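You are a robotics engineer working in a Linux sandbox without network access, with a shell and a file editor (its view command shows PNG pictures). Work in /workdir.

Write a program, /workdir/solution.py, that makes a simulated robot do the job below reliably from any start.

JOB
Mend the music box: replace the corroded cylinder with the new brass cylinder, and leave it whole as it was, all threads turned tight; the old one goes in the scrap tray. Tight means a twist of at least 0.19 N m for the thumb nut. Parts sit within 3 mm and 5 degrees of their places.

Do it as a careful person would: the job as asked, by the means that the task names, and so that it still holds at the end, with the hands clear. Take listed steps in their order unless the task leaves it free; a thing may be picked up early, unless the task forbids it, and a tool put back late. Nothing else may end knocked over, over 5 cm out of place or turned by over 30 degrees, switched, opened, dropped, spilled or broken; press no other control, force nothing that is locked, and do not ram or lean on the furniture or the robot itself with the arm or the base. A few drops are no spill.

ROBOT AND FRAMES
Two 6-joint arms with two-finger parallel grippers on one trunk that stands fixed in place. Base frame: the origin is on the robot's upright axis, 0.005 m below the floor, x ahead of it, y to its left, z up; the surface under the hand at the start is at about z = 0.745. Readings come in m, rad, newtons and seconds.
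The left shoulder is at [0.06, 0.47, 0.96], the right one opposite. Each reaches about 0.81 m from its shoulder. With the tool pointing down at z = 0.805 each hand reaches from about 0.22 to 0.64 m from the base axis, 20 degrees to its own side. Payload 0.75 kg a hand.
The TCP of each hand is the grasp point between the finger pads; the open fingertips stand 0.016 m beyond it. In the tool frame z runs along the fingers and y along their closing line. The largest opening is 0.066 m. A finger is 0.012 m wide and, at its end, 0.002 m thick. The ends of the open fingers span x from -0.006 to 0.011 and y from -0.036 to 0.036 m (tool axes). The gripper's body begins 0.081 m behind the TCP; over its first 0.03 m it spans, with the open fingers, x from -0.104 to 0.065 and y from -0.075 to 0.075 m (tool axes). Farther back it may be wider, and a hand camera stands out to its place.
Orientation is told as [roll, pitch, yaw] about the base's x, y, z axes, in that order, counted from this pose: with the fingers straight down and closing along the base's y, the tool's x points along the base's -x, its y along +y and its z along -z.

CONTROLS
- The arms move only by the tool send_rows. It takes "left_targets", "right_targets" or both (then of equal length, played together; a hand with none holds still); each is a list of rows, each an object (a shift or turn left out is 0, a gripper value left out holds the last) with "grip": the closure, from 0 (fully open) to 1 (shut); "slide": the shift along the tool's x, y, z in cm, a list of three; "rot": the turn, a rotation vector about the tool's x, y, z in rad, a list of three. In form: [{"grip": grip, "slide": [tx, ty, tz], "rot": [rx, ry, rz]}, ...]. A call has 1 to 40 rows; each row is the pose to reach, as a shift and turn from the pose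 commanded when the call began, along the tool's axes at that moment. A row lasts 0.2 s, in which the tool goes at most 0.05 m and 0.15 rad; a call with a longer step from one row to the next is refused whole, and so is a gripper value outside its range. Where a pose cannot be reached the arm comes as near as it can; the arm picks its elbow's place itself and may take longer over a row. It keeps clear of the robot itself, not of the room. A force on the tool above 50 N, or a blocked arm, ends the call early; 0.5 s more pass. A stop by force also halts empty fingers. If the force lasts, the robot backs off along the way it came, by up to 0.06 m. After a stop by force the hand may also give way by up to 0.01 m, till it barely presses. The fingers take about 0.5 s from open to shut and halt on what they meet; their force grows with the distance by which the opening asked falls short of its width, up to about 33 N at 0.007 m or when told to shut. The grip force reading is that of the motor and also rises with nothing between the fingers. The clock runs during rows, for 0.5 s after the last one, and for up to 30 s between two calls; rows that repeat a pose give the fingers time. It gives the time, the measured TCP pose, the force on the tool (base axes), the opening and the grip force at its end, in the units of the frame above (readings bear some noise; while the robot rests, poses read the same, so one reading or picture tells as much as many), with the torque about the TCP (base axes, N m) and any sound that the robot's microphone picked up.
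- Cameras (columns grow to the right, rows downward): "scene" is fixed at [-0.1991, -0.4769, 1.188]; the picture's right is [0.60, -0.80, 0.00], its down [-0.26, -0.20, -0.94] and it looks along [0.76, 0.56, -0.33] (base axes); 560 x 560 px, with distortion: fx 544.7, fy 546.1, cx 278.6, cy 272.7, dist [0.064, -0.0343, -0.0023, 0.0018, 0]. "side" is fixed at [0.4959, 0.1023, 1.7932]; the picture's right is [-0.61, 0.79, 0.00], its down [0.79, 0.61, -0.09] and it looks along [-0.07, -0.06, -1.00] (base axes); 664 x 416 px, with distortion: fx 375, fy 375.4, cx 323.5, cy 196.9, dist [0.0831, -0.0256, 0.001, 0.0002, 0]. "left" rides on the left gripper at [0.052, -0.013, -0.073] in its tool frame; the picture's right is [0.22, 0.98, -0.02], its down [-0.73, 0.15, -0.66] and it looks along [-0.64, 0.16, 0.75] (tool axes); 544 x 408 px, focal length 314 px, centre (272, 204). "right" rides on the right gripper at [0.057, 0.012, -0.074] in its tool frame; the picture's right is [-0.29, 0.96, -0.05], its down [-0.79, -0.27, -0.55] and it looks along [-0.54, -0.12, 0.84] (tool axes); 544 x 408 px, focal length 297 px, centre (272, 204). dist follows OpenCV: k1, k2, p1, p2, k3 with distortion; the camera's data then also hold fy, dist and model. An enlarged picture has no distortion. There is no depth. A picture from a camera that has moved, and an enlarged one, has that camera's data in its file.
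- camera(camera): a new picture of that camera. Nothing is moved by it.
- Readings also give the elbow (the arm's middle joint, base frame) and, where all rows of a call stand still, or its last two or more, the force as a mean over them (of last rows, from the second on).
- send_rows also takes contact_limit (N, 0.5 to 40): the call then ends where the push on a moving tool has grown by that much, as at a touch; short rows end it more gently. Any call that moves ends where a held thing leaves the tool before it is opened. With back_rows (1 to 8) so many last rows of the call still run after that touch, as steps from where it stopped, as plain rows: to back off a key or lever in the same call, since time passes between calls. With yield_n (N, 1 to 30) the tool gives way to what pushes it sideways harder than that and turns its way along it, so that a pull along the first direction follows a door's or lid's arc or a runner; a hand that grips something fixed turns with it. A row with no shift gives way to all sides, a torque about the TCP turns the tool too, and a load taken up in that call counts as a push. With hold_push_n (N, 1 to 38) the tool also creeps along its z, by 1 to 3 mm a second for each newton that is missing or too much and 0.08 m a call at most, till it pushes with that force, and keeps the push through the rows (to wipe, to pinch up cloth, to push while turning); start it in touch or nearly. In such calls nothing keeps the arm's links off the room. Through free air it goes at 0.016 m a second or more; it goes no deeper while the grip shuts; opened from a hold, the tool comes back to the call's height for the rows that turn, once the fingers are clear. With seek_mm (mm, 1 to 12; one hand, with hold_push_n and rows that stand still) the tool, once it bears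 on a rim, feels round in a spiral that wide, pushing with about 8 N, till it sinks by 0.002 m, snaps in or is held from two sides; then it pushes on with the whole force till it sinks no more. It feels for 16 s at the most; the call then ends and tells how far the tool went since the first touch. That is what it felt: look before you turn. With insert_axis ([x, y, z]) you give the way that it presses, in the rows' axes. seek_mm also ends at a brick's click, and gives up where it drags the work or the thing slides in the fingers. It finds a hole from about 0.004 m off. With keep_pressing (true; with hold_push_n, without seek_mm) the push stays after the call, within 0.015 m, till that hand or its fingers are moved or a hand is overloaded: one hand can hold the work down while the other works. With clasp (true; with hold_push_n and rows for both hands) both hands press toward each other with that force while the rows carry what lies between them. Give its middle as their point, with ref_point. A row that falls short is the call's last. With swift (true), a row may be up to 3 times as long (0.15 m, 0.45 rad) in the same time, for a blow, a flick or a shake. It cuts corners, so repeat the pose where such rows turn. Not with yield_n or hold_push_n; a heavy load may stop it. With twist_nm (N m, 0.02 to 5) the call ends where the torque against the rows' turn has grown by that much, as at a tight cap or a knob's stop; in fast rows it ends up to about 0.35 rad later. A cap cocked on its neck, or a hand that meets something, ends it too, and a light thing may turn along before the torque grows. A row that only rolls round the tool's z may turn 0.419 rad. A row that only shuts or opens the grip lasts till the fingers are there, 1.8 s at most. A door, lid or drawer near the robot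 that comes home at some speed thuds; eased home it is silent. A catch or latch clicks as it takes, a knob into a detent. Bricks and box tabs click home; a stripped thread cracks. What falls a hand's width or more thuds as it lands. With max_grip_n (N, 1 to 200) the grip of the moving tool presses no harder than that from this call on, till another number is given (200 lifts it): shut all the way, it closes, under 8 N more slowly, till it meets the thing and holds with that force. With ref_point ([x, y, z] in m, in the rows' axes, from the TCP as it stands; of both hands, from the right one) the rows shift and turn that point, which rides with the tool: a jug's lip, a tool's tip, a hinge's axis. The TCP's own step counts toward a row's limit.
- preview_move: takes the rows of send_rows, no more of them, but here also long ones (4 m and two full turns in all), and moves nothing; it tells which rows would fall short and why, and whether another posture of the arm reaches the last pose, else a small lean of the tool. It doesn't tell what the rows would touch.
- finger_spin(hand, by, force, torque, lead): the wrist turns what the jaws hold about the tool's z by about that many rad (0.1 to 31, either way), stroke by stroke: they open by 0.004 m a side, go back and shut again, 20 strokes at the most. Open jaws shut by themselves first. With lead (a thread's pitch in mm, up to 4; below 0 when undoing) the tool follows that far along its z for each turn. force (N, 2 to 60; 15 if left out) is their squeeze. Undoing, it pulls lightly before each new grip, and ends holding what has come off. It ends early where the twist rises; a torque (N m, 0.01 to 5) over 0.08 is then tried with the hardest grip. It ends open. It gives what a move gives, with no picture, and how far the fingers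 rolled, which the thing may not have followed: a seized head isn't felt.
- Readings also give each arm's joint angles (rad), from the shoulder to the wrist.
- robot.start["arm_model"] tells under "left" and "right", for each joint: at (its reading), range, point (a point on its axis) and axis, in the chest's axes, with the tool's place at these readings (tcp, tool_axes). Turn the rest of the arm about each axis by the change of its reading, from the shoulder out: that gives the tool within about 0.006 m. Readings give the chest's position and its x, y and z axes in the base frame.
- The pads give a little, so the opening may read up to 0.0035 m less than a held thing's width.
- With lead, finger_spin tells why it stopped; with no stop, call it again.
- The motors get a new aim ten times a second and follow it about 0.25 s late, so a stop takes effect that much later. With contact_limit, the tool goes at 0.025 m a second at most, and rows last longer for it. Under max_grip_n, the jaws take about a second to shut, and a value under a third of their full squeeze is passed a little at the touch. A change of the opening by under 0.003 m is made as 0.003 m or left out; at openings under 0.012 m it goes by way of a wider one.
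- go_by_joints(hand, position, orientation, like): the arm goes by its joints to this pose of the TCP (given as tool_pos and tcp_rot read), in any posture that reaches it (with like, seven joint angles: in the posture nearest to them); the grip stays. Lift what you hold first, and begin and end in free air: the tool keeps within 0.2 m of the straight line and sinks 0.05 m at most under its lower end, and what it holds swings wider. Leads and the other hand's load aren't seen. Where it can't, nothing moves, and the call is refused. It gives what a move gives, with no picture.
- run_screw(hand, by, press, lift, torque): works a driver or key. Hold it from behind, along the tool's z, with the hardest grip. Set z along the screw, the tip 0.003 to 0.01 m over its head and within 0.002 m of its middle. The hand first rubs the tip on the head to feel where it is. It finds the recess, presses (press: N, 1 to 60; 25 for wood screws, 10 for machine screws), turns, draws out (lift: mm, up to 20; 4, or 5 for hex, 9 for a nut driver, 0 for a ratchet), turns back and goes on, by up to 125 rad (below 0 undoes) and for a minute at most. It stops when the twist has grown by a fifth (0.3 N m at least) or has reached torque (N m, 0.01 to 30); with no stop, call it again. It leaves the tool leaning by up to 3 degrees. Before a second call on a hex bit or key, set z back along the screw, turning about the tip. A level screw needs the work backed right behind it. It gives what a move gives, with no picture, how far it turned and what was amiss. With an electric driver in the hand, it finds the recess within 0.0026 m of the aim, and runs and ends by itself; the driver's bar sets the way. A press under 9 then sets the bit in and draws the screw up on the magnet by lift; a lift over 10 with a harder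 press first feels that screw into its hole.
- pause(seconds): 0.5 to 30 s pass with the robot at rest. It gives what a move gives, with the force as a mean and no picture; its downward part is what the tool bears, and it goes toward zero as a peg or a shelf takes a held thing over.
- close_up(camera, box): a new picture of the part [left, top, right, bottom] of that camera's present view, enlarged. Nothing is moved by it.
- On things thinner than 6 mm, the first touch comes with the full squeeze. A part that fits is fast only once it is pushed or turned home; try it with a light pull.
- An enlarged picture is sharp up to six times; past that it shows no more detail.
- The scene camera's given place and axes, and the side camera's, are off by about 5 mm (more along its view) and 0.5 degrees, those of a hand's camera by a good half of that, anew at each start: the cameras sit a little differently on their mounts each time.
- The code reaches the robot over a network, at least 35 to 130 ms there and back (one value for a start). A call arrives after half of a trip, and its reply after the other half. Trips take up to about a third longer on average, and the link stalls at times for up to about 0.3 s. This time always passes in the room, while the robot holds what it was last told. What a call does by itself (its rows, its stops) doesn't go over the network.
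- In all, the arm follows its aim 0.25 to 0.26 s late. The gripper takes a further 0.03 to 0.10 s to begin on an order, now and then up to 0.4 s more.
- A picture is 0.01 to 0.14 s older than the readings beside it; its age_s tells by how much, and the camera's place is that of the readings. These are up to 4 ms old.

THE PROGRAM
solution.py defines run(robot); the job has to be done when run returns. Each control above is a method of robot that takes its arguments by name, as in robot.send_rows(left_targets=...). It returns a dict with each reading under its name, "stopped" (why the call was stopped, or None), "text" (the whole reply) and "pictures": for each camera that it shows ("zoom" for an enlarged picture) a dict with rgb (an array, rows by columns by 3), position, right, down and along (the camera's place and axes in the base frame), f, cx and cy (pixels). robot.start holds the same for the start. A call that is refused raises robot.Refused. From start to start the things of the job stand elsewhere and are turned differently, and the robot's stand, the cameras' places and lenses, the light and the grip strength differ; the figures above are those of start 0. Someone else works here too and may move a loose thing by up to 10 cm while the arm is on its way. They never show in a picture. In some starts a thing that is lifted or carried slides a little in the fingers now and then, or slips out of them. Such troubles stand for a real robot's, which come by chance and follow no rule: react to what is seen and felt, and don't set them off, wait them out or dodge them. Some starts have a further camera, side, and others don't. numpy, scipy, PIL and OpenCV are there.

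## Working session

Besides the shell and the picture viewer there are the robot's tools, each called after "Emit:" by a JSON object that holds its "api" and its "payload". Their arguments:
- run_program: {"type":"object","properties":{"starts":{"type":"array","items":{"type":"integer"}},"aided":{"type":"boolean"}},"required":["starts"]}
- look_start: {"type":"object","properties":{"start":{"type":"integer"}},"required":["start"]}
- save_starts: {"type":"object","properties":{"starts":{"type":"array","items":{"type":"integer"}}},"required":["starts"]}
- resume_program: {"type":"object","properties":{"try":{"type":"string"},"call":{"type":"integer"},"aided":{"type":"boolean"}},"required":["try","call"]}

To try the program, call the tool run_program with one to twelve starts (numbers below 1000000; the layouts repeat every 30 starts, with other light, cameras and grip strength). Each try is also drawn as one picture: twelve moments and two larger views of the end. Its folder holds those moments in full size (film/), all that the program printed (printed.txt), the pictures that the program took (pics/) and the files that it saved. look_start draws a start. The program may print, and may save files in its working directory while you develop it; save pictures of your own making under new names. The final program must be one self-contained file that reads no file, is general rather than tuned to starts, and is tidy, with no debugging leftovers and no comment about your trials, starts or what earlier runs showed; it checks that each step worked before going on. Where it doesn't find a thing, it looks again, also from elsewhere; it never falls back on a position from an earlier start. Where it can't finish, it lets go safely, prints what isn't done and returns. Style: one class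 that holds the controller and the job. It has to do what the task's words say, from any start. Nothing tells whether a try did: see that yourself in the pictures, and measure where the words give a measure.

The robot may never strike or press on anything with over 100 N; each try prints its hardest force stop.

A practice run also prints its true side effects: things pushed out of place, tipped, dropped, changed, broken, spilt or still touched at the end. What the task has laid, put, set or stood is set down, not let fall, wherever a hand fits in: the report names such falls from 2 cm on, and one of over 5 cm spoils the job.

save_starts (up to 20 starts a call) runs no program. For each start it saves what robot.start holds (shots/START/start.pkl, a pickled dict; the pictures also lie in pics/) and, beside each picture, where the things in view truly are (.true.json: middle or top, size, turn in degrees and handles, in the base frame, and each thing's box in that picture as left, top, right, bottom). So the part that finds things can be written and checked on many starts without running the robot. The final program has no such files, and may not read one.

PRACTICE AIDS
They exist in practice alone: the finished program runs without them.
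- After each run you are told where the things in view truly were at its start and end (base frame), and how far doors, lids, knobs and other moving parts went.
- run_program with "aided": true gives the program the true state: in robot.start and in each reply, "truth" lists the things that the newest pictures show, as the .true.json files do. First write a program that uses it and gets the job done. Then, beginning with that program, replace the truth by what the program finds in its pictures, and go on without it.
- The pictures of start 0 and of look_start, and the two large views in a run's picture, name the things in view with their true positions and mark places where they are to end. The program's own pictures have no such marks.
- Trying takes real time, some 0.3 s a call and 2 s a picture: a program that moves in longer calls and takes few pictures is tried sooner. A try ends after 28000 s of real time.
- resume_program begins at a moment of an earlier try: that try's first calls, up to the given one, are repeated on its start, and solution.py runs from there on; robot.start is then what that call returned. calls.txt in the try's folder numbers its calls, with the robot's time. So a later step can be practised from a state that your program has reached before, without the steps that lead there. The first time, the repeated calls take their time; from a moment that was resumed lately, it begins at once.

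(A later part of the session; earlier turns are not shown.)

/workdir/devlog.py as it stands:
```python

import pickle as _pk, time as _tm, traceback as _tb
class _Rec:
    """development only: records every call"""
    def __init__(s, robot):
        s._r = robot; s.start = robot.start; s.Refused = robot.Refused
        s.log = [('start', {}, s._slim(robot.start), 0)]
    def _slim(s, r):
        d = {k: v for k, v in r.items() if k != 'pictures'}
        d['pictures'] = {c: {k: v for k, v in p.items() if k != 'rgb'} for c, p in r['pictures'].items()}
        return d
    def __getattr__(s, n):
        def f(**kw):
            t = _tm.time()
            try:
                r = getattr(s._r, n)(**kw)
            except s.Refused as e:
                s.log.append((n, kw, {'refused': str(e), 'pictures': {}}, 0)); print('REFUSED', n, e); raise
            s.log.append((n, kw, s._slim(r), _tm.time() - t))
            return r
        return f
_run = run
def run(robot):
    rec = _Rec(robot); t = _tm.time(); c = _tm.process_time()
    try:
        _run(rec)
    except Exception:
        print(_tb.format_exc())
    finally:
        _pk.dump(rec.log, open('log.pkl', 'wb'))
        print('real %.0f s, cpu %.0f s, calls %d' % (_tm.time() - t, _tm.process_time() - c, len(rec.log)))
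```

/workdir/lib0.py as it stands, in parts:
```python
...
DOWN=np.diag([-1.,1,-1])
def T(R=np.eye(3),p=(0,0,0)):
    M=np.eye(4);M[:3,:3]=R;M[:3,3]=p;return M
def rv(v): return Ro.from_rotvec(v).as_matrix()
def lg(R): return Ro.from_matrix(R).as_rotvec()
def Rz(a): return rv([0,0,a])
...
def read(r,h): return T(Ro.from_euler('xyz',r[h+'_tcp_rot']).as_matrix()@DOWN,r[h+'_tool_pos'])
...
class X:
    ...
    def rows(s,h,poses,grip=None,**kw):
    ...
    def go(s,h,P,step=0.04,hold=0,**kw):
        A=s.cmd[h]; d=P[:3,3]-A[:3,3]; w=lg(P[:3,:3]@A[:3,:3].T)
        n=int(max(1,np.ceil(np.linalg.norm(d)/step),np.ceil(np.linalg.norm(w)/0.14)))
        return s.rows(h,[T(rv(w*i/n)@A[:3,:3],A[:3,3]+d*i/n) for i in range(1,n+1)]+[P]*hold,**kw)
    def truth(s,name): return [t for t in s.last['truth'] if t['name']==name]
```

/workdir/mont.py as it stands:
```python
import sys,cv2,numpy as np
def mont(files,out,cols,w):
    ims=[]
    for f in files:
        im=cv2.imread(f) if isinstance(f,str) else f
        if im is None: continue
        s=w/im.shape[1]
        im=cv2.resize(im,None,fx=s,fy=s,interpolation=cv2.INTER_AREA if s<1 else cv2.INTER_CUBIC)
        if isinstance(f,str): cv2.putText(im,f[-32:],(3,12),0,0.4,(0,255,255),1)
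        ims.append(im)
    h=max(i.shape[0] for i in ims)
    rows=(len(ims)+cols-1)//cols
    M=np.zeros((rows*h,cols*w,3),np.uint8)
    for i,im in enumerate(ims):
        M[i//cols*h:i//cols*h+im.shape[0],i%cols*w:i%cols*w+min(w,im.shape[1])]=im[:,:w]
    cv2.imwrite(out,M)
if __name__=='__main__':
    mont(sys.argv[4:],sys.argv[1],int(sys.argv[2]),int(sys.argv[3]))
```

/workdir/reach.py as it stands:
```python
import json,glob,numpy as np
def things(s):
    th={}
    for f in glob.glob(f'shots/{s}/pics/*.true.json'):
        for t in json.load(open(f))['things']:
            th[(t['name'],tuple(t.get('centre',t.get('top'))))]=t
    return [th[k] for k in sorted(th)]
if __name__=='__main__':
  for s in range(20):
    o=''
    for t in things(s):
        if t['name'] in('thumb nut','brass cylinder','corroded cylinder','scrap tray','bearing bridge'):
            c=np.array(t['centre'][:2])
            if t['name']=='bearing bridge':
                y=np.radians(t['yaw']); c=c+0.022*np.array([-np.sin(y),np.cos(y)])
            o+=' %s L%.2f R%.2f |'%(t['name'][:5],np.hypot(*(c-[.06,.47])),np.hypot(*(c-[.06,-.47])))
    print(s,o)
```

View /workdir/v/a.png

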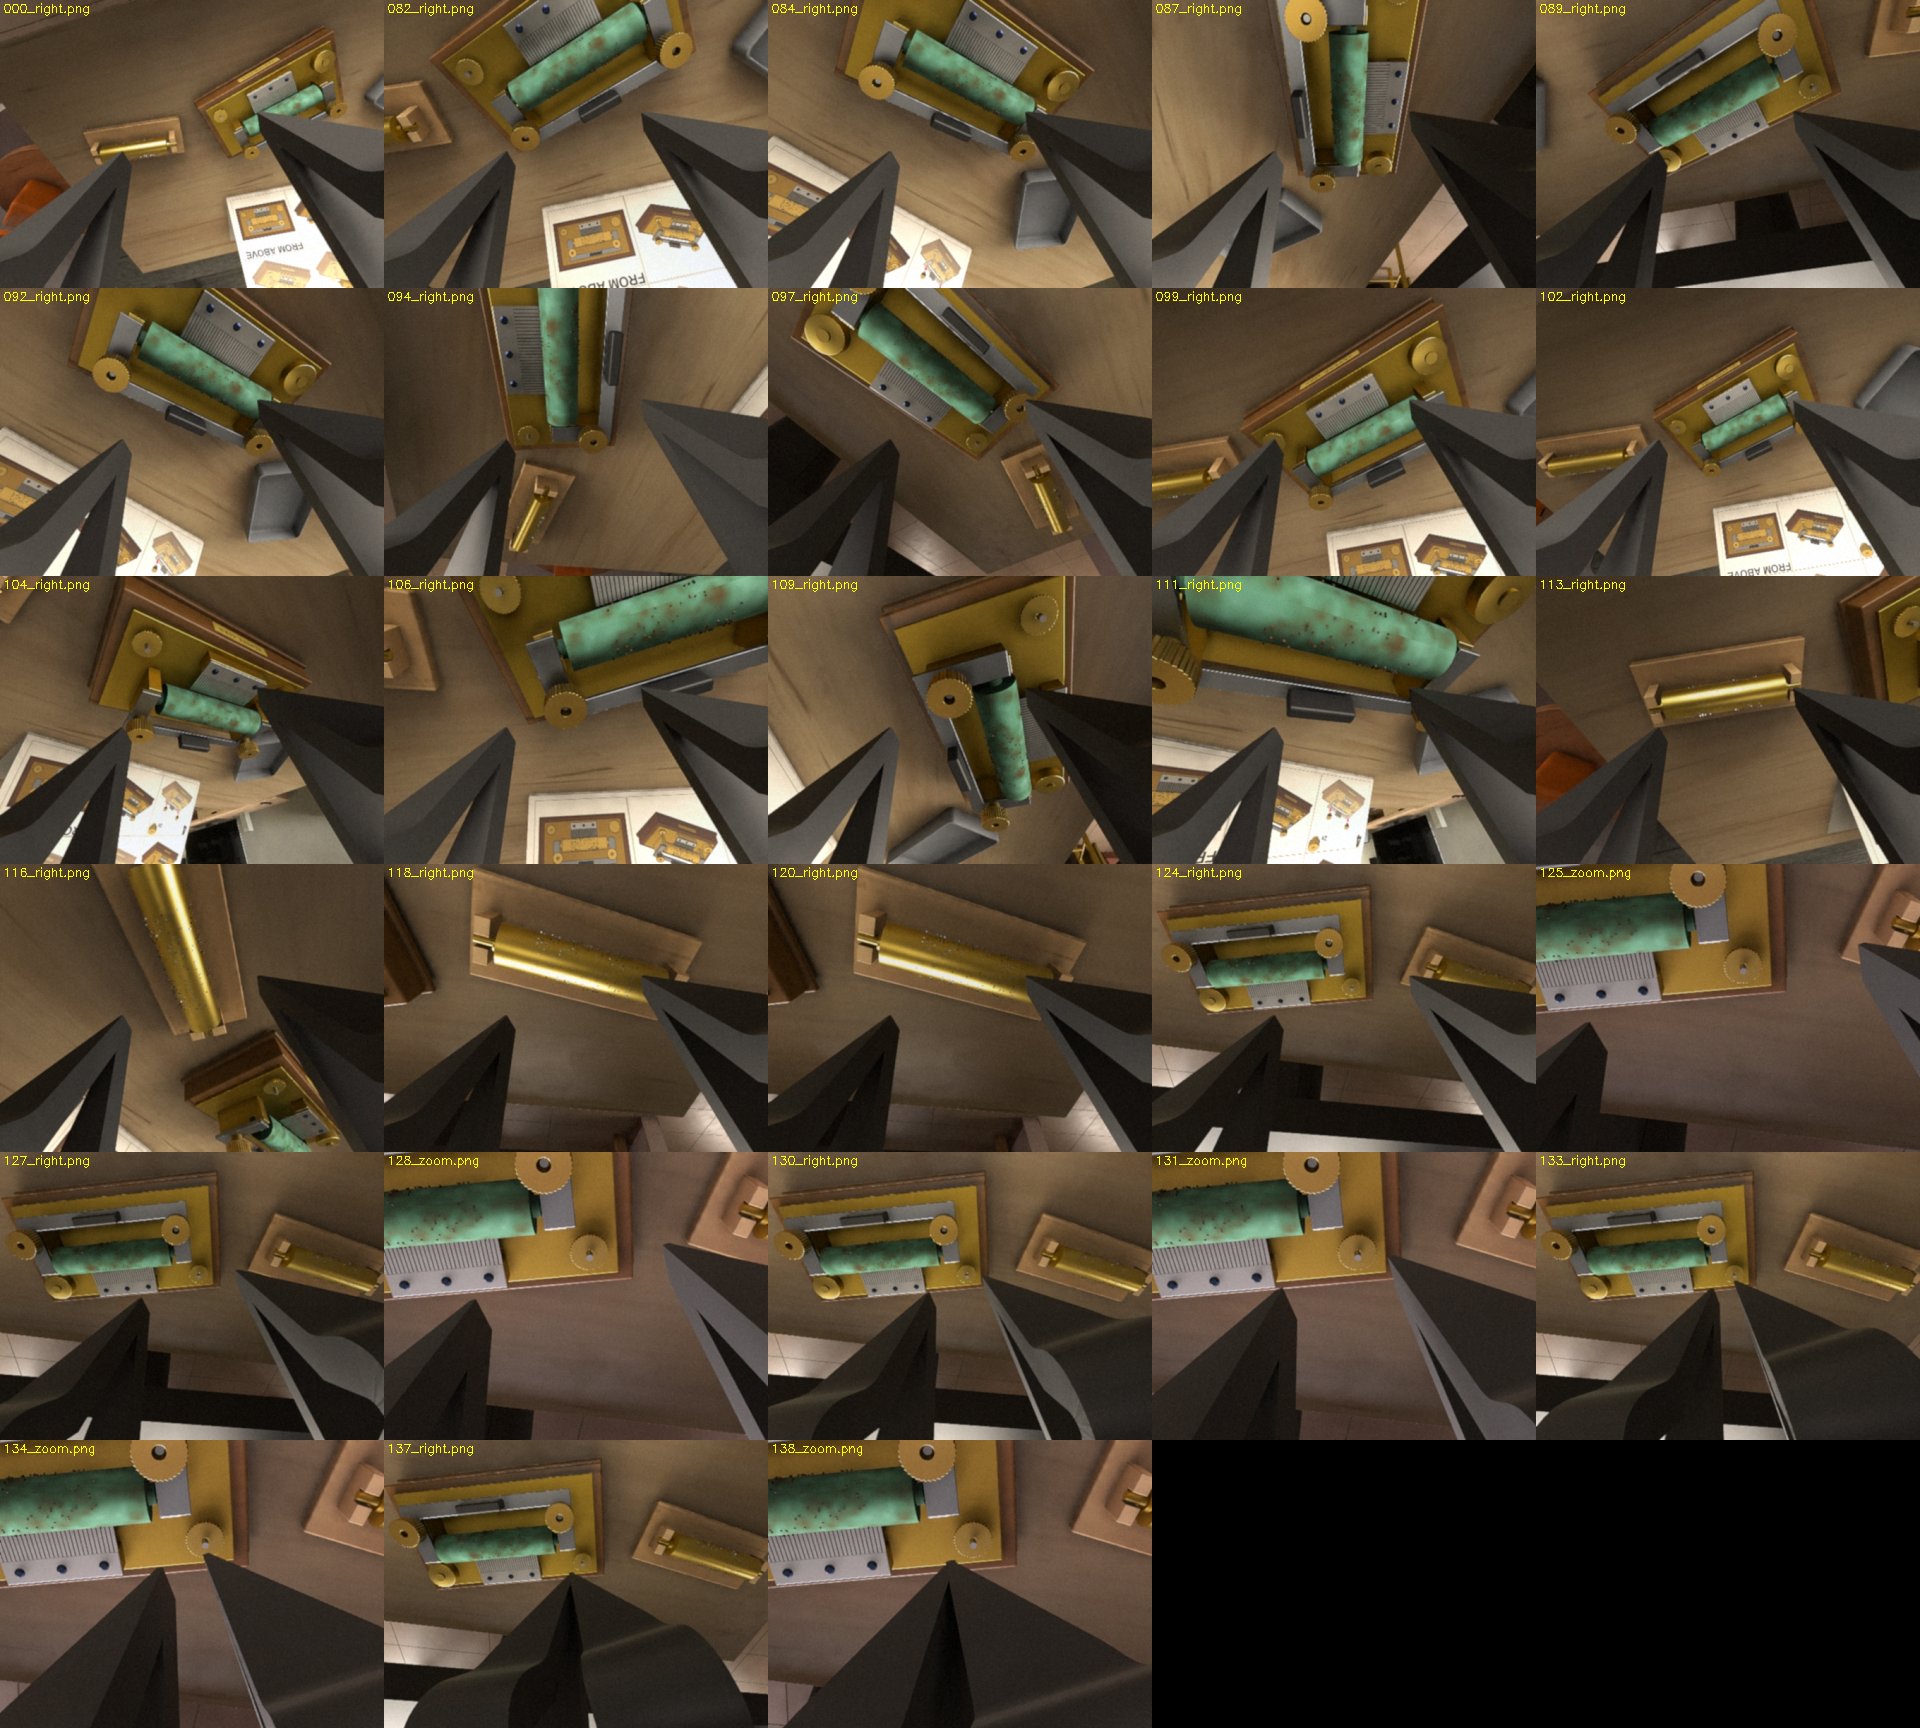

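```bash
cd /workdir; cat > kin.py <<'E'
from lib0 import *
import pickle
class Arm:
    def __init__(s,start,h):
        m=start['arm_model'][h]; k=[0,1,3,4,5,6]; s.k=k
        s.at=np.array(m['at'])[k]; s.rng=np.array(m['range'])[k]
        c=np.array(start['chest position'])
        s.pt=np.array(m['point'])[k]+c; s.ax=np.array(m['axis'])[k]; s.ax/=np.linalg.norm(s.ax,axis=1)[:,None]
        s.T0=T(Ro.from_matrix(np.array(m['tool_axes']).T).as_matrix(),np.array(m['tcp'])+c)
    def fk(s,q,jac=False):
        M=np.eye(4);A=[];P=[]
        for i in range(6):
            A.append(M[:3,:3]@s.ax[i]);P.append(M[:3,:3]@s.pt[i]+M[:3,3])
            R=rv(s.ax[i]*(q[i]-s.at[i])); M=M@T(R,s.pt[i]-R@s.pt[i])
        M=M@s.T0
        if not jac: return M
        A=np.array(A);P=np.array(P)
        return M,np.vstack([np.cross(A,M[:3,3]-P).T,A.T])
    def ik(s,G,q):
        q=np.array(q,float)
        for i in range(30):
            M,J=s.fk(q,True); e=np.r_[G[:3,3]-M[:3,3],lg(G[:3,:3]@M[:3,:3].T)]
            if np.abs(e).max()<1e-6:break
            q+=np.linalg.solve(J.T@J+1e-7*np.eye(6),J.T@e)
        return q
E
cat > an1.py <<'E'
from kin import *
L=pickle.load(open('runs/003_start0/log.pkl','rb'))
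h='right';a=Arm(L[0][2],h);cmd=read(L[0][2],h)
np.set_printoptions(precision=1,floatmode='fixed',sign=' ')
for i,(n,kw,r,t) in enumerate(L[:96]):
    if n=='send_rows' and h+'_targets' in kw:
        w=kw[h+'_targets'][-1]; cmd=cmd@T(rv(w['rot']),np.array(w['slide'])/100)
        q=np.array(r[h+'_joint angles'])[a.k]
        qc=a.ik(cmd,q)
        M,J=a.fk(q,True)
        tau=J.T@np.r_[r[h+'_contact_force'],r[h+'_wrist_torque']]
        if i<42 or i>66: print(i,(q*1000).round().astype(int),(qc-q)*1000,(M[:3,3]-r[h+'_tool_pos'])*1000,tau*10)
print(L[98][2]['text'][-400:])
print(L[96][2]['text'][-400:])
E
python3 an1.py
```

```text
2 [  799   606  1138     3  1405   798] [-0.1  5.3 -5.3 -2.4 -6.8 -0.1] [ 0.2 -0.5  0.4] [-1.1 11.8 30.7 -1.6 22.3 -0.3]
6 [  799   611  1129     3  1405   796] [-1.5  3.1 -1.1 -2.4 -4.7  0.5] [ 0.1 -0.3 -0.3] [ 5.7  9.8 31.5  0.8 22.8 -0.5]
7 [  798   611  1129     3  1405   794] [-1.9  5.9 -6.1 -2.4 -2.6  1.1] [-0.1  0.2  0.1] [-1.6  5.6 29.1 -1.3 23.5 -0.2]
8 [  796   616  1121     3  1405   792] [-1.2  3.7 -3.0 -2.4 -0.5  1.8] [-0.1 -0.4 -0.4] [ 5.1 13.4 28.2  0.9 17.0 -0.1]
9 [  794   616  1119     3  1407   791] [-0.6  6.5 -6.0 -2.4 -0.4  1.4] [-0.1 -0.8  0.0] [-4.0 12.0 32.8 -2.2 21.4  0.2]
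10 [  794   623  1110     3  1408   791] [-2.0  2.4 -2.0 -2.4  0.8  0.0] [-0.3  0.2 -0.5] [ 0.9  9.3 33.3 -0.2 23.6  0.1]
11 [  792   623  1108     3  1410   789] [-1.4  5.3 -5.1 -2.4  1.0  0.6] [-0.0  0.0  0.0] [ 1.2 14.5 34.3 -0.5 21.4 -0.0]
12 [  792   623  1108     3  1408   789] [ 0.0  2.4 -0.0 -2.4  0.8  2.0] [ 0.2  0.3  0.0] [ 1.2 -0.5 13.9 -0.5 11.7  0.2]
13 [  792   623  1110     3  1408   789] [ 1.4 -0.5  3.0 -2.4 -1.4  3.4] [-0.1  0.1 -0.5] [ 0.6 -2.0 -0.1 -0.5  1.2 -0.2]
14 [  792   623  1110     3  1408   789] [ 2.8 -3.3  8.0 -2.4 -3.5  4.8] [-0.1  0.1 -0.5] [ 0.8 -3.6 -0.9 -0.4  1.3  0.0]
15 [  792   623  1112     3  1408   789] [ 4.1 -6.1 10.9 -2.4 -5.6  6.1] [-0.1  0.1 -0.3] [  3.0  -8.3 -17.1   0.4  -9.8  -0.3]
16 [  794   623  1114     3  1408   791] [ 3.5 -8.9 13.9 -2.4 -7.7  5.5] [-0.3 -0.3 -0.7] [  1.2  -9.9 -17.8  -0.8  -9.7  -0.4]
17 [  796   621  1122     3  1403   792] [ 2.9 -9.7 10.7 -2.4 -4.8  5.9] [-0.1  0.2  0.4] [  2.2 -10.7 -22.6  -0.3 -13.0  -0.1]
18 [  798   621  1126     3  1403   794] [  2.3 -12.5  11.6  -2.4  -6.9   5.3] [-0.2  0.4  0.7] [ -2.2 -10.2 -27.8  -2.1 -17.8  -0.3]
19 [  798   621  1129     3  1401   794] [  3.7 -15.3  13.4  -2.4  -7.0   6.7] [-0.2  0.3  0.4] [ -0.1  -7.8 -27.2  -0.4 -18.7   0.1]
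20 [  799   621  1138     3  1398   796] [  4.1 -18.0   9.2  -2.4  -6.0   6.1] [-0.3 -0.3  0.2] [ -1.5  -8.4 -30.1  -1.1 -20.7  -0.1]
21 [  799   621  1138     3  1398   796] [  2.7 -15.3   4.4  -2.4  -4.0   4.7] [-0.3 -0.4  0.2] [  3.4  -2.9 -17.5   0.7 -13.2  -0.3]
22 [  799   621  1136     3  1398   796] [  1.3 -12.5   1.6  -2.4  -1.9   3.3] [-0.0 -0.0  0.7] [ 3.2 10.0  5.9  0.1 -0.4 -0.3]
23 [  799   621  1133     3  1400   796] [-0.1 -9.7 -0.3 -2.4 -1.8  1.9] [ 0.0 -0.3  0.7] [ 1.3 14.7 21.1  0.0  9.9 -0.1]
24 [  799   621  1133     3  1400   796] [ 1.3 -6.9 -5.3 -2.4  0.3  3.2] [ 0.0 -0.3  0.7] [ 0.5 20.0 23.3 -0.4  9.0 -0.1]
25 [  799   623  1127     3  1401   796] [ 2.6 -6.0 -4.3 -2.4  1.5  4.6] [ 0.4  0.0 -0.2] [-0.8 15.3 22.7 -1.5 10.6 -0.2]
26 [  799   623  1121     3  1407   796] [ 3.9 -3.1 -3.4 -2.4 -2.3  5.9] [-0.5 -0.6 -0.6] [-2.1 12.9 26.6 -2.0 15.5 -0.2]
27 [  799   623  1117     3  1407   796] [ 5.3 -0.2 -4.5 -2.4 -0.1  7.3] [ 0.2 -0.7 -0.2] [-2.2 10.7 26.8 -1.8 17.0 -0.4]
28 [  801   623  1114     3  1408   798] [ 4.6  2.8 -6.7 -2.4  1.1  6.6] [-0.3 -0.2 -0.4] [-0.1 11.0 31.5 -0.9 21.1  0.0]
29 [  803   625  1105     3  1412   799] [ 3.9  3.7 -2.9 -2.4 -0.7  6.9] [ 0.3 -0.4 -0.4] [ 0.5 12.4 33.5 -0.6 22.1 -0.1]
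30 [  805   625  1105     3  1412   799] [ 0.6  0.8  2.3 -2.4 -2.9  5.6] [-0.4  0.2 -0.4] [ 2.3  4.8 19.7  0.1 14.2 -0.0]
31 [  805   625  1105     3  1412   799] [-0.7 -2.2  7.5 -2.4 -5.1  4.3] [-0.3  0.2 -0.4] [ 0.1 -6.0 -8.0 -0.8 -3.4 -0.3]
32 [  803   625  1105     3  1412   799] [-0.1 -5.1 12.6 -2.4 -7.3  2.9] [ 0.2 -0.4 -0.4] [ -0.6  -8.9 -12.3  -1.2  -5.6  -0.1]
33 [  803   625  1112     3  1410   799] [-1.4 -8.0 10.7 -2.4 -7.5  1.6] [-0.3 -0.3 -0.5] [ -0.8 -13.4 -19.7  -0.9  -9.1   0.2]
34 [  801   623  1121     3  1405   798] [-0.7 -8.9  6.7 -2.4 -4.7  1.2] [ 0.0 -0.7  0.2] [ -0.6 -12.4 -21.1  -0.8 -11.2   0.0]
35 [  801   623  1121     3  1405   798] [ -2.1 -11.7  11.7  -2.4  -6.8  -0.1] [ 0.0 -0.0  0.5] [  0.3  -8.2 -24.0  -0.3 -15.9   0.0]
36 [  799   623  1126     3  1403   796] [ -1.4 -14.6  11.7  -2.4  -7.0   0.5] [ 0.3 -0.3  0.4] [ -0.9  -9.7 -28.1  -1.3 -18.1  -0.2]
37 [  799   623  1133     3  1400   794] [ -2.8 -17.4   9.7  -2.4  -6.1   1.2] [-0.4 -0.2 -0.3] [  1.2  -9.0 -31.9  -0.5 -21.9  -0.3]
38 [  796   623  1138     3  1396   792] [ -1.2 -20.3   9.6  -2.4  -4.2   1.8] [ 0.5 -0.3  0.2] [ -2.3  -6.5 -30.6  -1.4 -21.9   0.1]
39 [  796   623  1138     3  1396   792] [  0.2 -17.4   4.7  -2.4  -2.1   3.2] [ 0.5 -0.3  0.2] [  1.1  -7.3 -27.9  -0.3 -19.8  -0.3]
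40 [  796   623  1138     3  1396   792] [  1.6 -14.6  -0.3  -2.4   0.0   4.5] [ 0.5 -0.3  0.2] [ 3.9 10.7  1.0  0.6 -4.9  0.0]
41 [  796   623  1134     3  1398   792] [  2.9 -11.7  -1.3  -2.4   0.2   5.9] [ 0.4 -0.3  0.8] [-3.5 13.6 18.9 -2.2  8.3 -0.2]
67 [  799   628  1127     3  1401   798] [ -0.1 -16.0   7.9  -2.4  -5.7  -0.1] [ 0.2 -0.1  0.1] [  1.5  -5.3 -22.3   1.4 -15.7   0.4]
68 [  841  1079   248     3  1812   840] [  4.4 -15.1  40.2  -2.4 -22.0   4.6] [-0.2 -0.5 -0.7] [-4.5 -3.9  3.9 -0.6 10.6 -0.5]
70 [ 841 1093  227    0 1826 -201] [  4.4  18.1 -34.0  -0.2  12.3  -1.7] [-0.3 -0.2 -0.9] [ 1.6 -7.2 -2.1  1.6  2.7  0.1]
72 [  840  1098   237     0  1819 -1244] [ 5.5 -7.9 -1.6 -0.8 -2.5 -5.9] [-0.8  0.1  0.2] [ 2.6  9.7  6.7  0.1  3.3  0.3]
74 [  843  1080   260     0  1808 -2299] [  2.6 -13.0  21.0  -0.6 -14.9   2.1] [ 0.0 -0.3  0.1] [-2.9  3.2  5.3 -1.2  6.5  0.6]
76 [ 841 1093  241    0 1817 -211] [   4.4 -962.6 1932.4   -0.1 -978.4    8.4] [-0.3  0.2 -0.0] [-4.7  2.8  2.5 -2.5  2.0  0.0]
78 [  845  1082   253     3  1812  1885] [   0.4 -204.5  411.5   -2.3 -212.7    6.8] [-0.6 -0.1 -0.6] [ 5.8 -3.3  0.8  1.1  4.4  0.4]
80 [  845  1077   267     2  1801  2761] [    0.5   998.2 -2021.0    -1.7  1018.7     3.9] [-0.1  0.1  0.2] [-2.5 -2.8 -2.4 -0.7 -1.9 -0.3]
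82 [  949   777   876     0  1510   951] [  3.4  -1.0 -39.2   0.6  19.2   0.5] [-0.1  0.2 -0.1] [ -0.3  -1.8 -30.6  -1.1 -30.2  -0.4]
84 [  997   696   763     0  1710   991] [  1.1   8.7 -63.8   0.7  28.1   6.3] [-0.5  0.2 -0.4] [-5.4 24.8 11.0 -2.2 -4.2  0.5]
86 [ 791  377 1665  117  782 -323] [  2.3  -0.7 -24.7   4.0   8.8  -2.5] [-0.2 -0.4 -0.2] [ -5.5   6.2 -23.2  -1.6 -15.7  -0.6]
88 [  759   958   654     2  1527   511] [  2.0  40.9 -73.7  -1.6  36.1   4.8] [-0.5  0.2  0.5] [-0.7 23.6 39.8 -0.8 32.3 -0.2]
90 [  759   967   646     2  1536 -1056] [  2.2  32.3 -66.5  -2.7  27.3   1.1] [-0.5  0.0 -0.5] [ 3.3 -4.6  1.8  2.1  5.7  0.1]
92 [ 850  836  977   10 1005  -30] [  1.0  -4.8 -34.7  -1.2  14.9   4.1] [-0.4  0.4 -0.0] [ -3.2  -0.2 -26.7  -0.3 -22.8   0.0]
94 [  534   278  1768     3  1101   527] [  6.3  -1.3 -16.5  -2.5  13.0  12.2] [-0.2 -0.6 -0.0] [  2.7   1.1 -27.4   0.3 -20.8  -0.5]
[0.494, 0.44, 0.0, 1.676, 0.002, 1.023, -3.063]
right_elbow: [0.22, -0.384, 1.2059]
right hand out of reach, approached as far as the arm can: row 17 (row 17: joint 6 at its end (1 is at the shoulder); short by 0.002 m and 0.175 rad)
right joints allow a turn about the tool's z of: [6.109, 0.0]
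chest position: [-0.0002, -0.0001, 0.96]
chest axes: [[1.0, 0.0, 0.0], [0.0, 1.0, 0.0], [0.0, 0.0, 1.0]]
ht_mean force: [-6.9, -3.24, 0.83]
right_wrist_torque: [0.06, -0.21, 0.03]
right_gripper_width: 0.0659
right_gripper_force: 0.1
right_joint angles: [0.487, 0.44, 0.0, 1.676, 0.01, 1.028, -0.934]
right_elbow: [0.221, -0.385, 1.2059]
right joints allow a turn about the tool's z of: [3.84, -2.094]
chest position: [-0.0002, -0.0001, 0.96]
chest axes: [[1.0, 0.0, 0.0], [0.0, 1.0, 0.0], [0.0, 0.0, 1.0]]
```

```bash
cd /workdir; cat > an2.py <<'E'
from reach import things
import numpy as np, collections
D=collections.defaultdict(list)
for s in range(20):
    th=things(s); b=[t for t in th if t['name']=='music box'][0]; hd=[t for t in th if t['name']=='cylinder holder'][0]
    k=(b['size'][0]+b['size'][1]+hd['size'][0])/(.24+.14+.18)
    z0=np.mean([b['foot_top_z'][0],hd['foot_top_z'][0]])
    for t in th:
        ref=hd if t['name'] in('brass cylinder','cylinder holder') else b
        y=np.radians(ref['yaw']); R=np.array([[np.cos(y),np.sin(y)],[-np.sin(y),np.cos(y)]])
        p=R@(np.array(t['centre'][:2])-ref['centre'][:2]) if 'centre' in t else None
        if t['name'] in('scrap','music box leaflet'):continue
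        n=t['name']
        if n=='thumb nut':
            D['nutrel'].append(((t['yaw']-b['yaw'])%360,(t['centre'][2]+sum(t['foot_top_z']))/3/k*1000-z0/k*1000))
            if t['yaw']!=b['yaw']:continue
        D[n].append(np.r_[abs(p[0]),p[1],t['centre'][2]-z0,t['size'],np.array(t['foot_top_z'])-z0]/(k if n!='scrap tray' else 1)*1000)
np.set_printoptions(precision=2,suppress=True,linewidth=200)
for n,v in D.items():
    if n!='nutrel':print(n,np.mean(v,0),np.std(v,0).round(1))
print([(int(a),round(float(b),1)) for a,b in sorted(D['nutrel'])])
E
python3 an2.py
cat > rect.py <<'E'
import json,cv2,numpy as np,sys
def rect(f,c,yaw,k,z,ext,ppm=6):
    j=json.load(open(f+'.json'));im=cv2.imread(f+'.png')
    xs=np.arange(ext[0]*ppm,ext[1]*ppm)/ppm;ys=np.arange(ext[3]*ppm,ext[2]*ppm,-1)/ppm
    X,Y=np.meshgrid(xs,ys);y=np.radians(yaw)
    P=np.stack([c[0]+k*(np.cos(y)*X-np.sin(y)*Y)/1000,c[1]+k*(np.sin(y)*X+np.cos(y)*Y)/1000,0*X+c[2]+k*z/1000],-1)-j['position']
    d=P@j['along'];u=P@j['right']/d*j['f']+j['cx']-.5;v=P@j['down']/d*j['f']+j['cy']-.5
    o=cv2.remap(im,u.astype('f'),v.astype('f'),cv2.INTER_CUBIC)
    o=np.clip(o*1.4,0,255).astype('u1');g=o.copy()
    for x in range(ext[0],ext[1],10):
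        cv2.line(g,((x-ext[0])*ppm,0),((x-ext[0])*ppm,9999),(255,255,255),1);cv2.putText(o,str(x),((x-ext[0])*ppm+2,12),0,.4,(0,255,255))
    for x in range(ext[2],ext[3],10):
        cv2.line(g,(0,(ext[3]-x)*ppm),(9999,(ext[3]-x)*ppm),(255,255,255),1);cv2.putText(o,str(x),(2,(ext[3]-x)*ppm-2),0,.4,(0,255,255))
    return cv2.addWeighted(o,.8,g,.2,0)
if __name__=='__main__':
    a=rect('runs/002_start0/pics/003_zoom',(0.441,-0.006,0.745),-76,.975,55,(-130,130,-80,80))
    b=rect('runs/002_start0/pics/004_zoom',(0.449,-0.261,0.745),-99,.975,35,(-130,130,-60,60))
    cv2.imwrite('v/a.png',np.vstack([a,b]))
E
python3 rect.py
```

```text
bearing bridge [  0.27  18.38  80.83 164.    59.    20.07  70.8   90.72] [0.3 0.5 0.3 0.3 0.3 0.3 0.4 0.4]
brass cylinder [  0.01  -0.05  33.95 156.06  29.9   29.9   18.8   48.95] [0.1 0.2 0.4 0.3 0.3 0.3 0.4 0.3]
corroded cylinder [  0.     0.    66.97 156.06  29.9   29.9   51.88  81.98] [0.  0.  0.4 0.3 0.3 0.3 0.4 0.4]
cylinder holder [  0.     0.    19.45 179.99  80.06  39.08  -0.03  39.01] [0.  0.  0.4 0.2 0.3 0.3 0.1 0.4]
music box [  0.     0.    44.82 239.99 140.02  89.8    0.03  89.73] [0.  0.  0.3 0.3 0.2 0.3 0.1 0.4]
scrap tray [258.3   30.57  13.83 212.8  111.3   27.95  -0.02  27.78] [ 64.5 122.    0.7  10.4   4.8   1.3   0.1   1.2]
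thumb nut [70.99 26.83 84.93 25.87 25.87 20.08 74.65 94.78] [0.4 0.4 0.3 0.3 0.3 0.2 0.3 0.4]
[(0, 84.3), (0, 84.4), (0, 84.4), (0, 84.6), (0, 84.7), (0, 84.7), (0, 84.7), (0, 84.8), (0, 84.9), (0, 84.9), (0, 84.9), (0, 84.9), (0, 84.9), (0, 85.0), (0, 85.1), (0, 85.3), (7, 85.7), (33, 85.7), (42, 86.0), (73, 85.4), (78, 84.7), (82, 85.2), (107, 85.8), (108, 85.7), (110, 84.6), (115, 84.7), (151, 85.5), (157, 85.1), (160, 85.4), (183, 86.1), (197, 85.7), (212, 86.4), (217, 86.4), (228, 86.6), (254, 85.3), (271, 85.0), (314, 87.0), (331, 85.8), (341, 85.7), (353, 86.0)]
```

View /workdir/v/a.png

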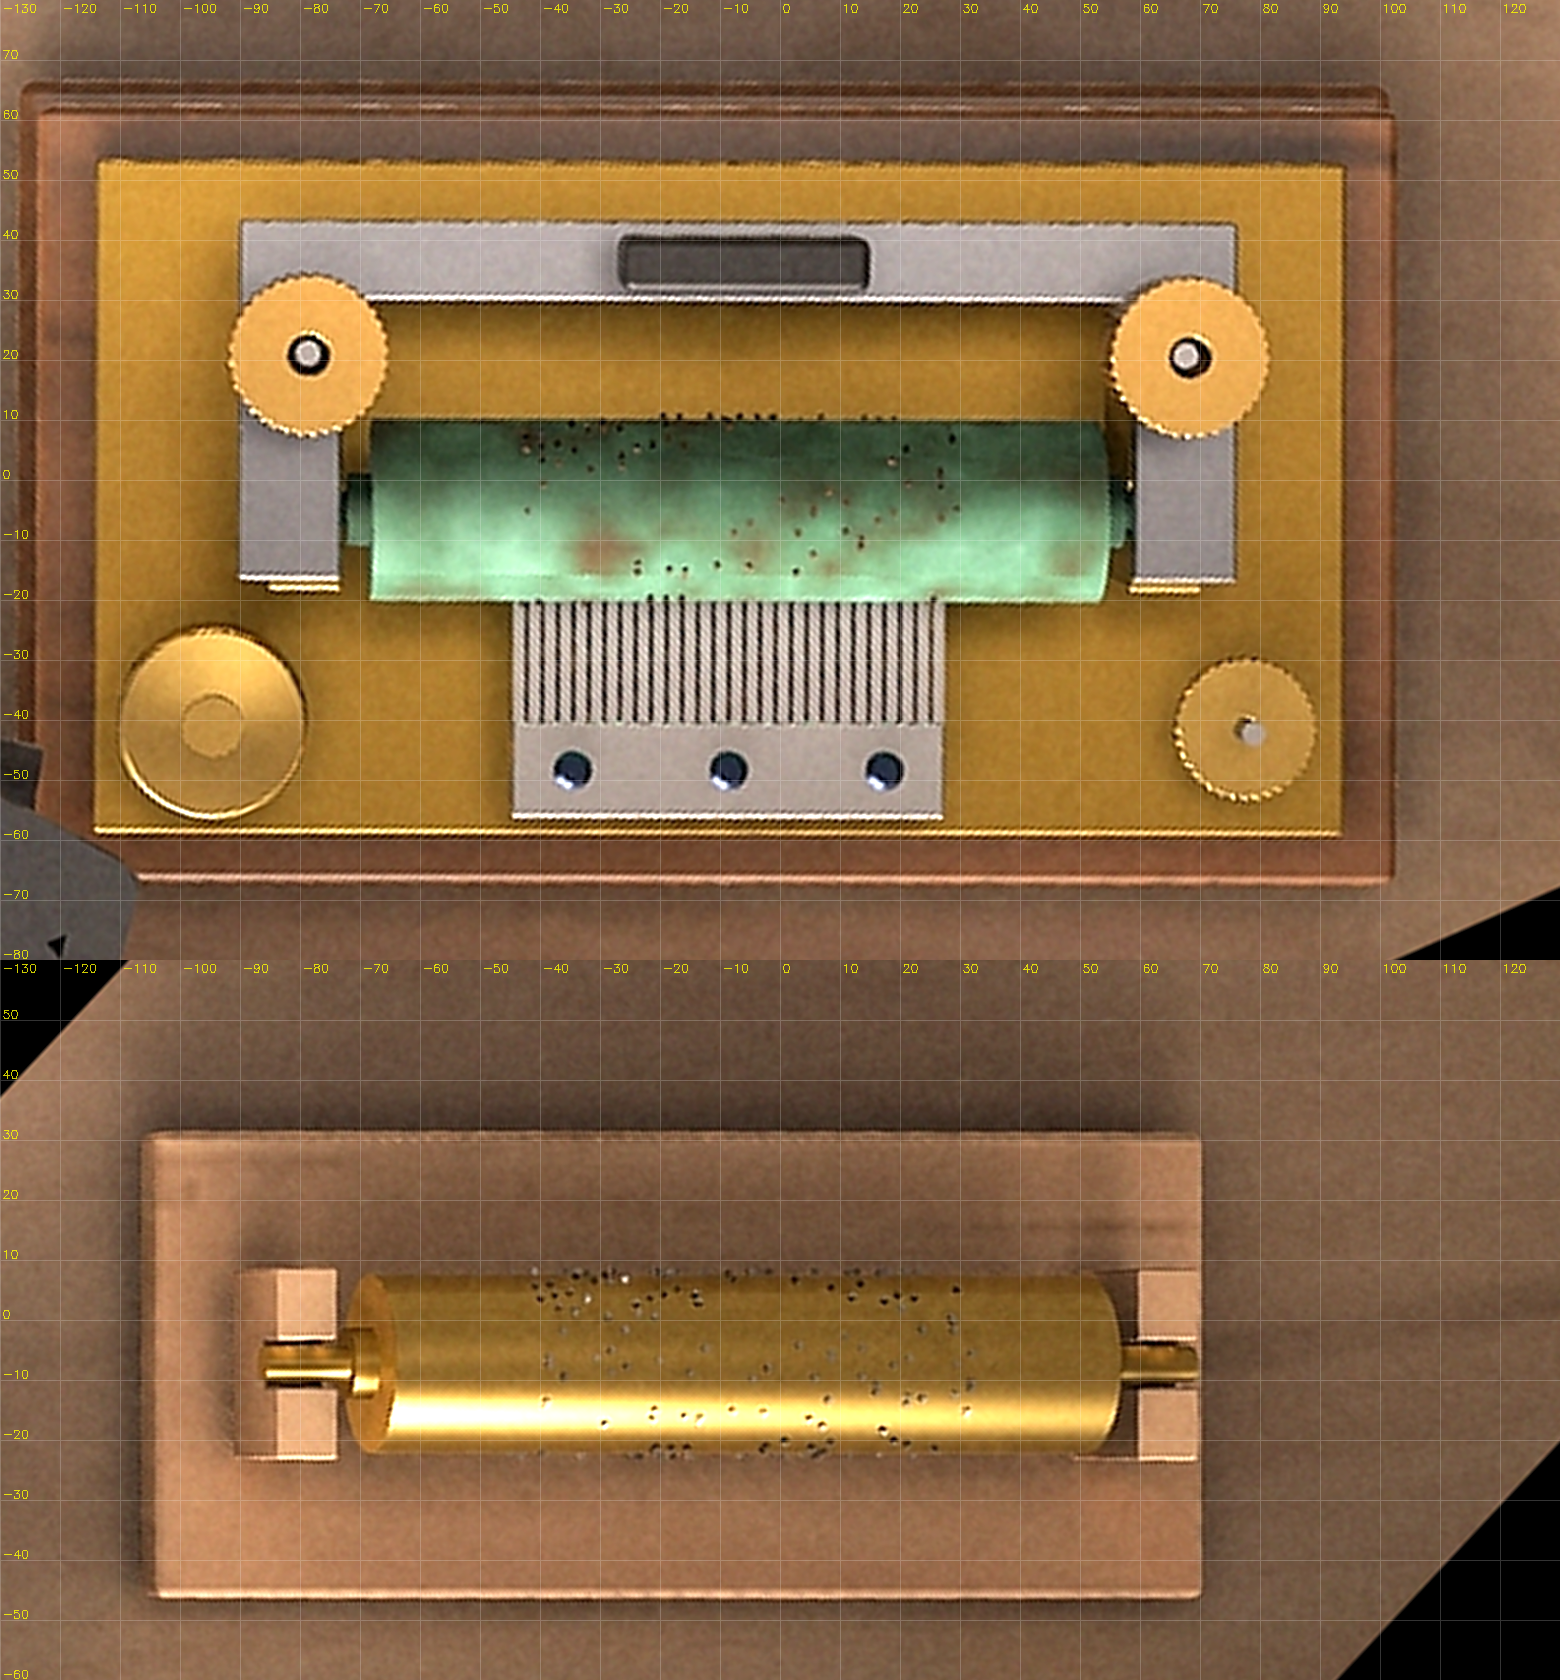

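```bash
cd /workdir
(cat lib0.py; sed -n '3,$p' kin.py) > lib1.py; cat >> lib1.py <<'E'
class Y(X):
    def __init__(s,robot):
        X.__init__(s,robot); s.arm={h:Arm(robot.start,h) for h in s.cmd}; s.qc={h:s.arm[h].at.copy() for h in s.cmd}
    def q(s,h): return np.array(s.last[h+'_joint angles'])[[0,1,3,4,5,6]]
    def solve(s,h,G):
        a=s.arm[h]; sh=a.pt[1]; w=G[:3,3]-0.1998*G[:3,2]-sh
        if np.linalg.norm(w)>0.598: return None
        sg=1 if h=='right' else -1
        for roll in(0,2,-2):
            q=a.ik(G,[sg*np.arctan2(w[1],w[0]),0.6,1.0,0,1.2,roll]); q=(q+np.pi)%(2*np.pi)-np.pi
            if np.abs(a.fk(q)-G).max()<1e-3 and (q>a.rng[:,0]+.05).all() and (q<a.rng[:,1]-.05).all() and q[4]>0: return q
    def jgo(s,h,G,hold=1,**kw):
        q=s.solve(h,G)
        if q is None: print('no ik',h,G[:3,3]); return None
        a=s.arm[h]; q0=a.ik(s.cmd[h],s.q(h)); A=s.cmd[h]
        for n in range(1,80):
            ps=[a.fk(q0+(q-q0)*i/n) for i in range(n+1)]
            if all(np.linalg.norm(u[:3,3]-v[:3,3])<.04 and np.linalg.norm(lg(u[:3,:3].T@v[:3,:3]))<.145 for u,v in zip(ps,ps[1:])):break
        ps=ps[1:]+[G]*hold
        for i in range(0,len(ps),20): r=s.rows(h,ps[i:i+20],**kw)
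        if 'out of reach' in r['text']: print('OOR',r['text'][-300:])
        return r
    def lean(s,h,p,rel,tilt):
        d=np.array(p)-s.arm[h].pt[1]; az=np.arctan2(d[1],d[0])
        return T(Rz(az)@rv([0,-np.radians(tilt),0])@Rz(np.radians(rel))@DOWN,p)
    def park(s,h):
        s.jgo(h,s.lean(h,[0.3,0.55 if h=='left' else -0.55,1.08],0,0))
E
cat > e2.py <<'E'
def run(robot):
    x=Y(robot); rng=np.random.default_rng(1)
    b=x.truth('music box')[0]; c=np.array(b['centre']); c[2]=b['foot_top_z'][0]
    oth={'right':np.array(x.truth('cylinder holder')[0]['centre']),'left':np.array(x.truth('scrap tray')[0]['centre'])}
    x.park('left')
    full=[0,0,544,408]
    for h in('right','left'):
        d=c-x.arm[h].pt[1]; d[2]=0; dist=np.linalg.norm(d); d/=dist
        p=c-d*max(0,dist-0.55)+[0,0,0.2]
        x.jgo(h,x.lean(h,p,0,0)); robot.camera(camera=h)
        for g in(0,0.3,0.6,0.85,0):
            x.go(h,x.cmd[h],grip=g,hold=2)
            robot.close_up(camera=h,box=full)
            robot.close_up(camera=h,box=[100,75,444,333])
        for rel in(-150,-100,-50,0,50,100,150,100,50,0,-50):
            if x.jgo(h,x.lean(h,p,rel,0)): robot.close_up(camera=h,box=full)
        n=0
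        for i in range(200):
            p=c+[rng.uniform(-.08,.06),rng.uniform(-.1,.1),rng.uniform(.135,.22)]
            G=x.lean(h,p,rng.uniform(-70,70),rng.uniform(-5,35))
            if x.solve(h,G) is None: continue
            x.jgo(h,G); robot.close_up(camera=h,box=full); n+=1
            if n>=16:break
        x.jgo(h,x.lean(h,oth[h]+[0,0,.2],0,10)); robot.close_up(camera=h,box=full)
        for rel,t,z in((0,25,.08),(60,15,.1),(-60,15,.1),(130,10,.1),(-130,10,.12)):
            if x.jgo(h,x.lean(h,oth[h]+[0,0,z],rel,t)): robot.close_up(camera=h,box=full)
        x.jgo(h,x.lean(h,oth[h]+[0,0,.2],0,10))
        x.park(h)
    for cam in('scene','side'):
        if cam not in robot.start['pictures']: continue
        j=robot.start['pictures'][cam]
        for P,r in((c+[0,0,.05],.13),(oth['right'],.09),(oth['left'],.12)):
            v=P-j['position'];z=v@j['along'];u=v@j['right']/z*j['f']+j['cx'];w=v@j['down']/z*j['f']+j['cy'];r=r/z*j['f']
            try: robot.close_up(camera=cam,box=[int(u-r),int(w-r*.7),int(u+r),int(w+r*.7)])
            except robot.Refused: pass
E
cat lib1.py e2.py devlog.py > solution.py
```

```text
(no output)
```

Emit:
{"api": "run_program", "payload": {"starts": [0,3,8], "aided": true}}

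```text
start 0: the program ran to its end; ended at 221 s after 181 calls; force stops 0; side effects: none; picture: runs/004_start0/film.png
truly, at the start (base frame, m): music box middle [0.441, -0.006, 0.789], turned -76.0 degrees; brass cylinder middle [0.449, -0.261, 0.778], turned -99.0 degrees; bearing bridge middle [0.458, -0.002, 0.824], turned -76.0 degrees; thumb nut middle [0.45, 0.068, 0.828], turned 178.0 degrees; thumb nut middle [0.483, -0.067, 0.828], turned -76.0 degrees; corroded cylinder middle [0.441, -0.006, 0.81], turned -76.0 degrees; scrap top [0.529, 0.292, 0.749], turned -132.0 degrees; scrap tray middle [0.529, 0.292, 0.759], turned -132.0 degrees; cylinder holder middle [0.449, -0.261, 0.764], turned -99.0 degrees; music box leaflet middle [0.794, 0.071, 0.878], turned -97.0 degrees
truly, at the end (base frame, m): music box middle [0.441, -0.006, 0.789], turned -76.0 degrees; brass cylinder middle [0.449, -0.261, 0.778], turned -99.0 degrees; bearing bridge middle [0.458, -0.002, 0.824], turned -76.0 degrees; thumb nut middle [0.45, 0.068, 0.828], turned 178.0 degrees; thumb nut middle [0.483, -0.067, 0.828], turned -76.0 degrees; corroded cylinder middle [0.441, -0.006, 0.81], turned -76.0 degrees; scrap top [0.529, 0.292, 0.749], turned -132.0 degrees
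real 146 s, cpu 2 s, calls 182

start 3: the program ran to its end; ended at 229 s after 182 calls; force stops 0; side effects: none; picture: runs/004_start3/film.png
truly, at the start (base frame, m): music box middle [0.412, -0.003, 0.777], turned -97.0 degrees; brass cylinder middle [0.4, -0.248, 0.767], turned 91.0 degrees; bearing bridge middle [0.429, -0.006, 0.81], turned -97.0 degrees; thumb nut middle [0.445, 0.059, 0.814], turned -97.0 degrees; thumb nut middle [0.429, -0.072, 0.815], turned -116.0 degrees; corroded cylinder middle [0.412, -0.003, 0.797], turned -97.0 degrees; scrap top [0.433, 0.304, 0.739], turned -81.0 degrees; cylinder holder middle [0.4, -0.248, 0.753], turned -89.0 degrees; scrap tray middle [0.433, 0.304, 0.749], turned -81.0 degrees
truly, at the end (base frame, m): music box middle [0.412, -0.003, 0.777], turned -97.0 degrees; brass cylinder middle [0.4, -0.248, 0.767], turned 91.0 degrees; bearing bridge middle [0.429, -0.006, 0.81], turned -97.0 degrees; thumb nut middle [0.445, 0.059, 0.814], turned -97.0 degrees; thumb nut middle [0.429, -0.072, 0.815], turned -116.0 degrees; corroded cylinder middle [0.412, -0.003, 0.797], turned -97.0 degrees; scrap top [0.433, 0.304, 0.739], turned -81.0 degrees; lantern crank middle [0.454, -0.706, 0.764], turned to -0.0 degrees (shut 0.0, open 360.0); scrap tray middle [0.433, 0.304, 0.749], turned -81.0 degrees
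truly, parts that move: lantern crank turns from 0 (shut) to 360 (open) degrees: -0 at the start, -0 to -0 on the way, -0 at the end
real 150 s, cpu 2 s, calls 183

start 8: the program ran to its end; ended at 230 s after 182 calls; force stops 0; side effects: none; picture: runs/004_start8/film.png
truly, at the start (base frame, m): music box middle [0.376, -0.057, 0.774], turned -45.0 degrees; brass cylinder middle [0.501, -0.266, 0.764], turned 93.0 degrees; bearing bridge middle [0.389, -0.044, 0.808], turned -45.0 degrees; thumb nut middle [0.347, 0.008, 0.812], turned -45.0 degrees; thumb nut middle [0.442, -0.085, 0.813], turned -38.0 degrees; corroded cylinder middle [0.376, -0.057, 0.795], turned -45.0 degrees; scrap top [0.378, 0.253, 0.736], turned -80.0 degrees; scrap tray middle [0.378, 0.253, 0.746], turned -80.0 degrees; cylinder holder middle [0.501, -0.266, 0.75], turned -87.0 degrees
truly, at the end (base frame, m): music box middle [0.376, -0.057, 0.774], turned -45.0 degrees; brass cylinder middle [0.501, -0.266, 0.764], turned 93.0 degrees; bearing bridge middle [0.389, -0.044, 0.808], turned -45.0 degrees; thumb nut middle [0.347, 0.008, 0.812], turned -45.0 degrees; thumb nut middle [0.442, -0.085, 0.813], turned -38.0 degrees; corroded cylinder middle [0.376, -0.057, 0.795], turned -45.0 degrees; scrap top [0.378, 0.253, 0.736], turned -80.0 degrees
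truly, parts that move: lantern crank turns from 0 (shut) to 360 (open) degrees: -0 at the start, -0 to -0 on the way, -0 at the end; lantern switch turns from 0 (shut) to 24 (open) degrees: -0 at the start, -0 to -0 on the way, -0 at the end
real 149 s, cpu 2 s, calls 183
```

```bash
cd /workdir; cat > ld.py <<'E'
import pickle,glob,cv2,numpy as np,json
def load(run):
    """log entries with pictures loaded lazily: r['pictures'][c]['file']"""
    L=pickle.load(open(f'runs/{run}/log.pkl','rb'))
    fs=sorted(glob.glob(f'runs/{run}/pics/*.png'),key=lambda f:int(f.split('/')[-1].split('_')[0]))
    js={}
    for f in fs:
        j=json.load(open(f[:-4]+'.json')); js.setdefault((tuple(j['position']),j['f'],j['cx'],j['age_s']),[]).append(f)
    for n,kw,r,t in L:
        for c,p in r['pictures'].items():
            l=js.get((tuple(p['position']),p['f'],p['cx'],p['age_s']))
            p['file']=l.pop(0) if l else None
    return L
def views(run):
    L=load(run);out=[];last=None
    for i,(n,kw,r,t) in enumerate(L):
        if 'left_tool_pos' in r:last=r
        if n in('close_up','camera') and r['pictures']:
            p=list(r['pictures'].values())[0]
            out.append(dict(i=i,cam=kw['camera'],pic=p,read=last,kind=n,truth=r.get('truth'),box=kw.get('box')))
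    return L,out
def rgb(p): return cv2.imread(p['file'])[:,:,::-1]
E
python3 -c "
from ld import *;from mont import mont
L,V=views('004_start3')
print(len(V),[(v['i'],v['pic']['f']) for v in V[:4]])
mont([V[i]['pic']['file'] for i in (0,1,2,24,38,39,40,44,45,83,88,89)],'v/a.png',3,544)
"
```

```text
94 [(3, 288.3), (5, 288.3), (6, 456.0), (8, 288.3)]
```

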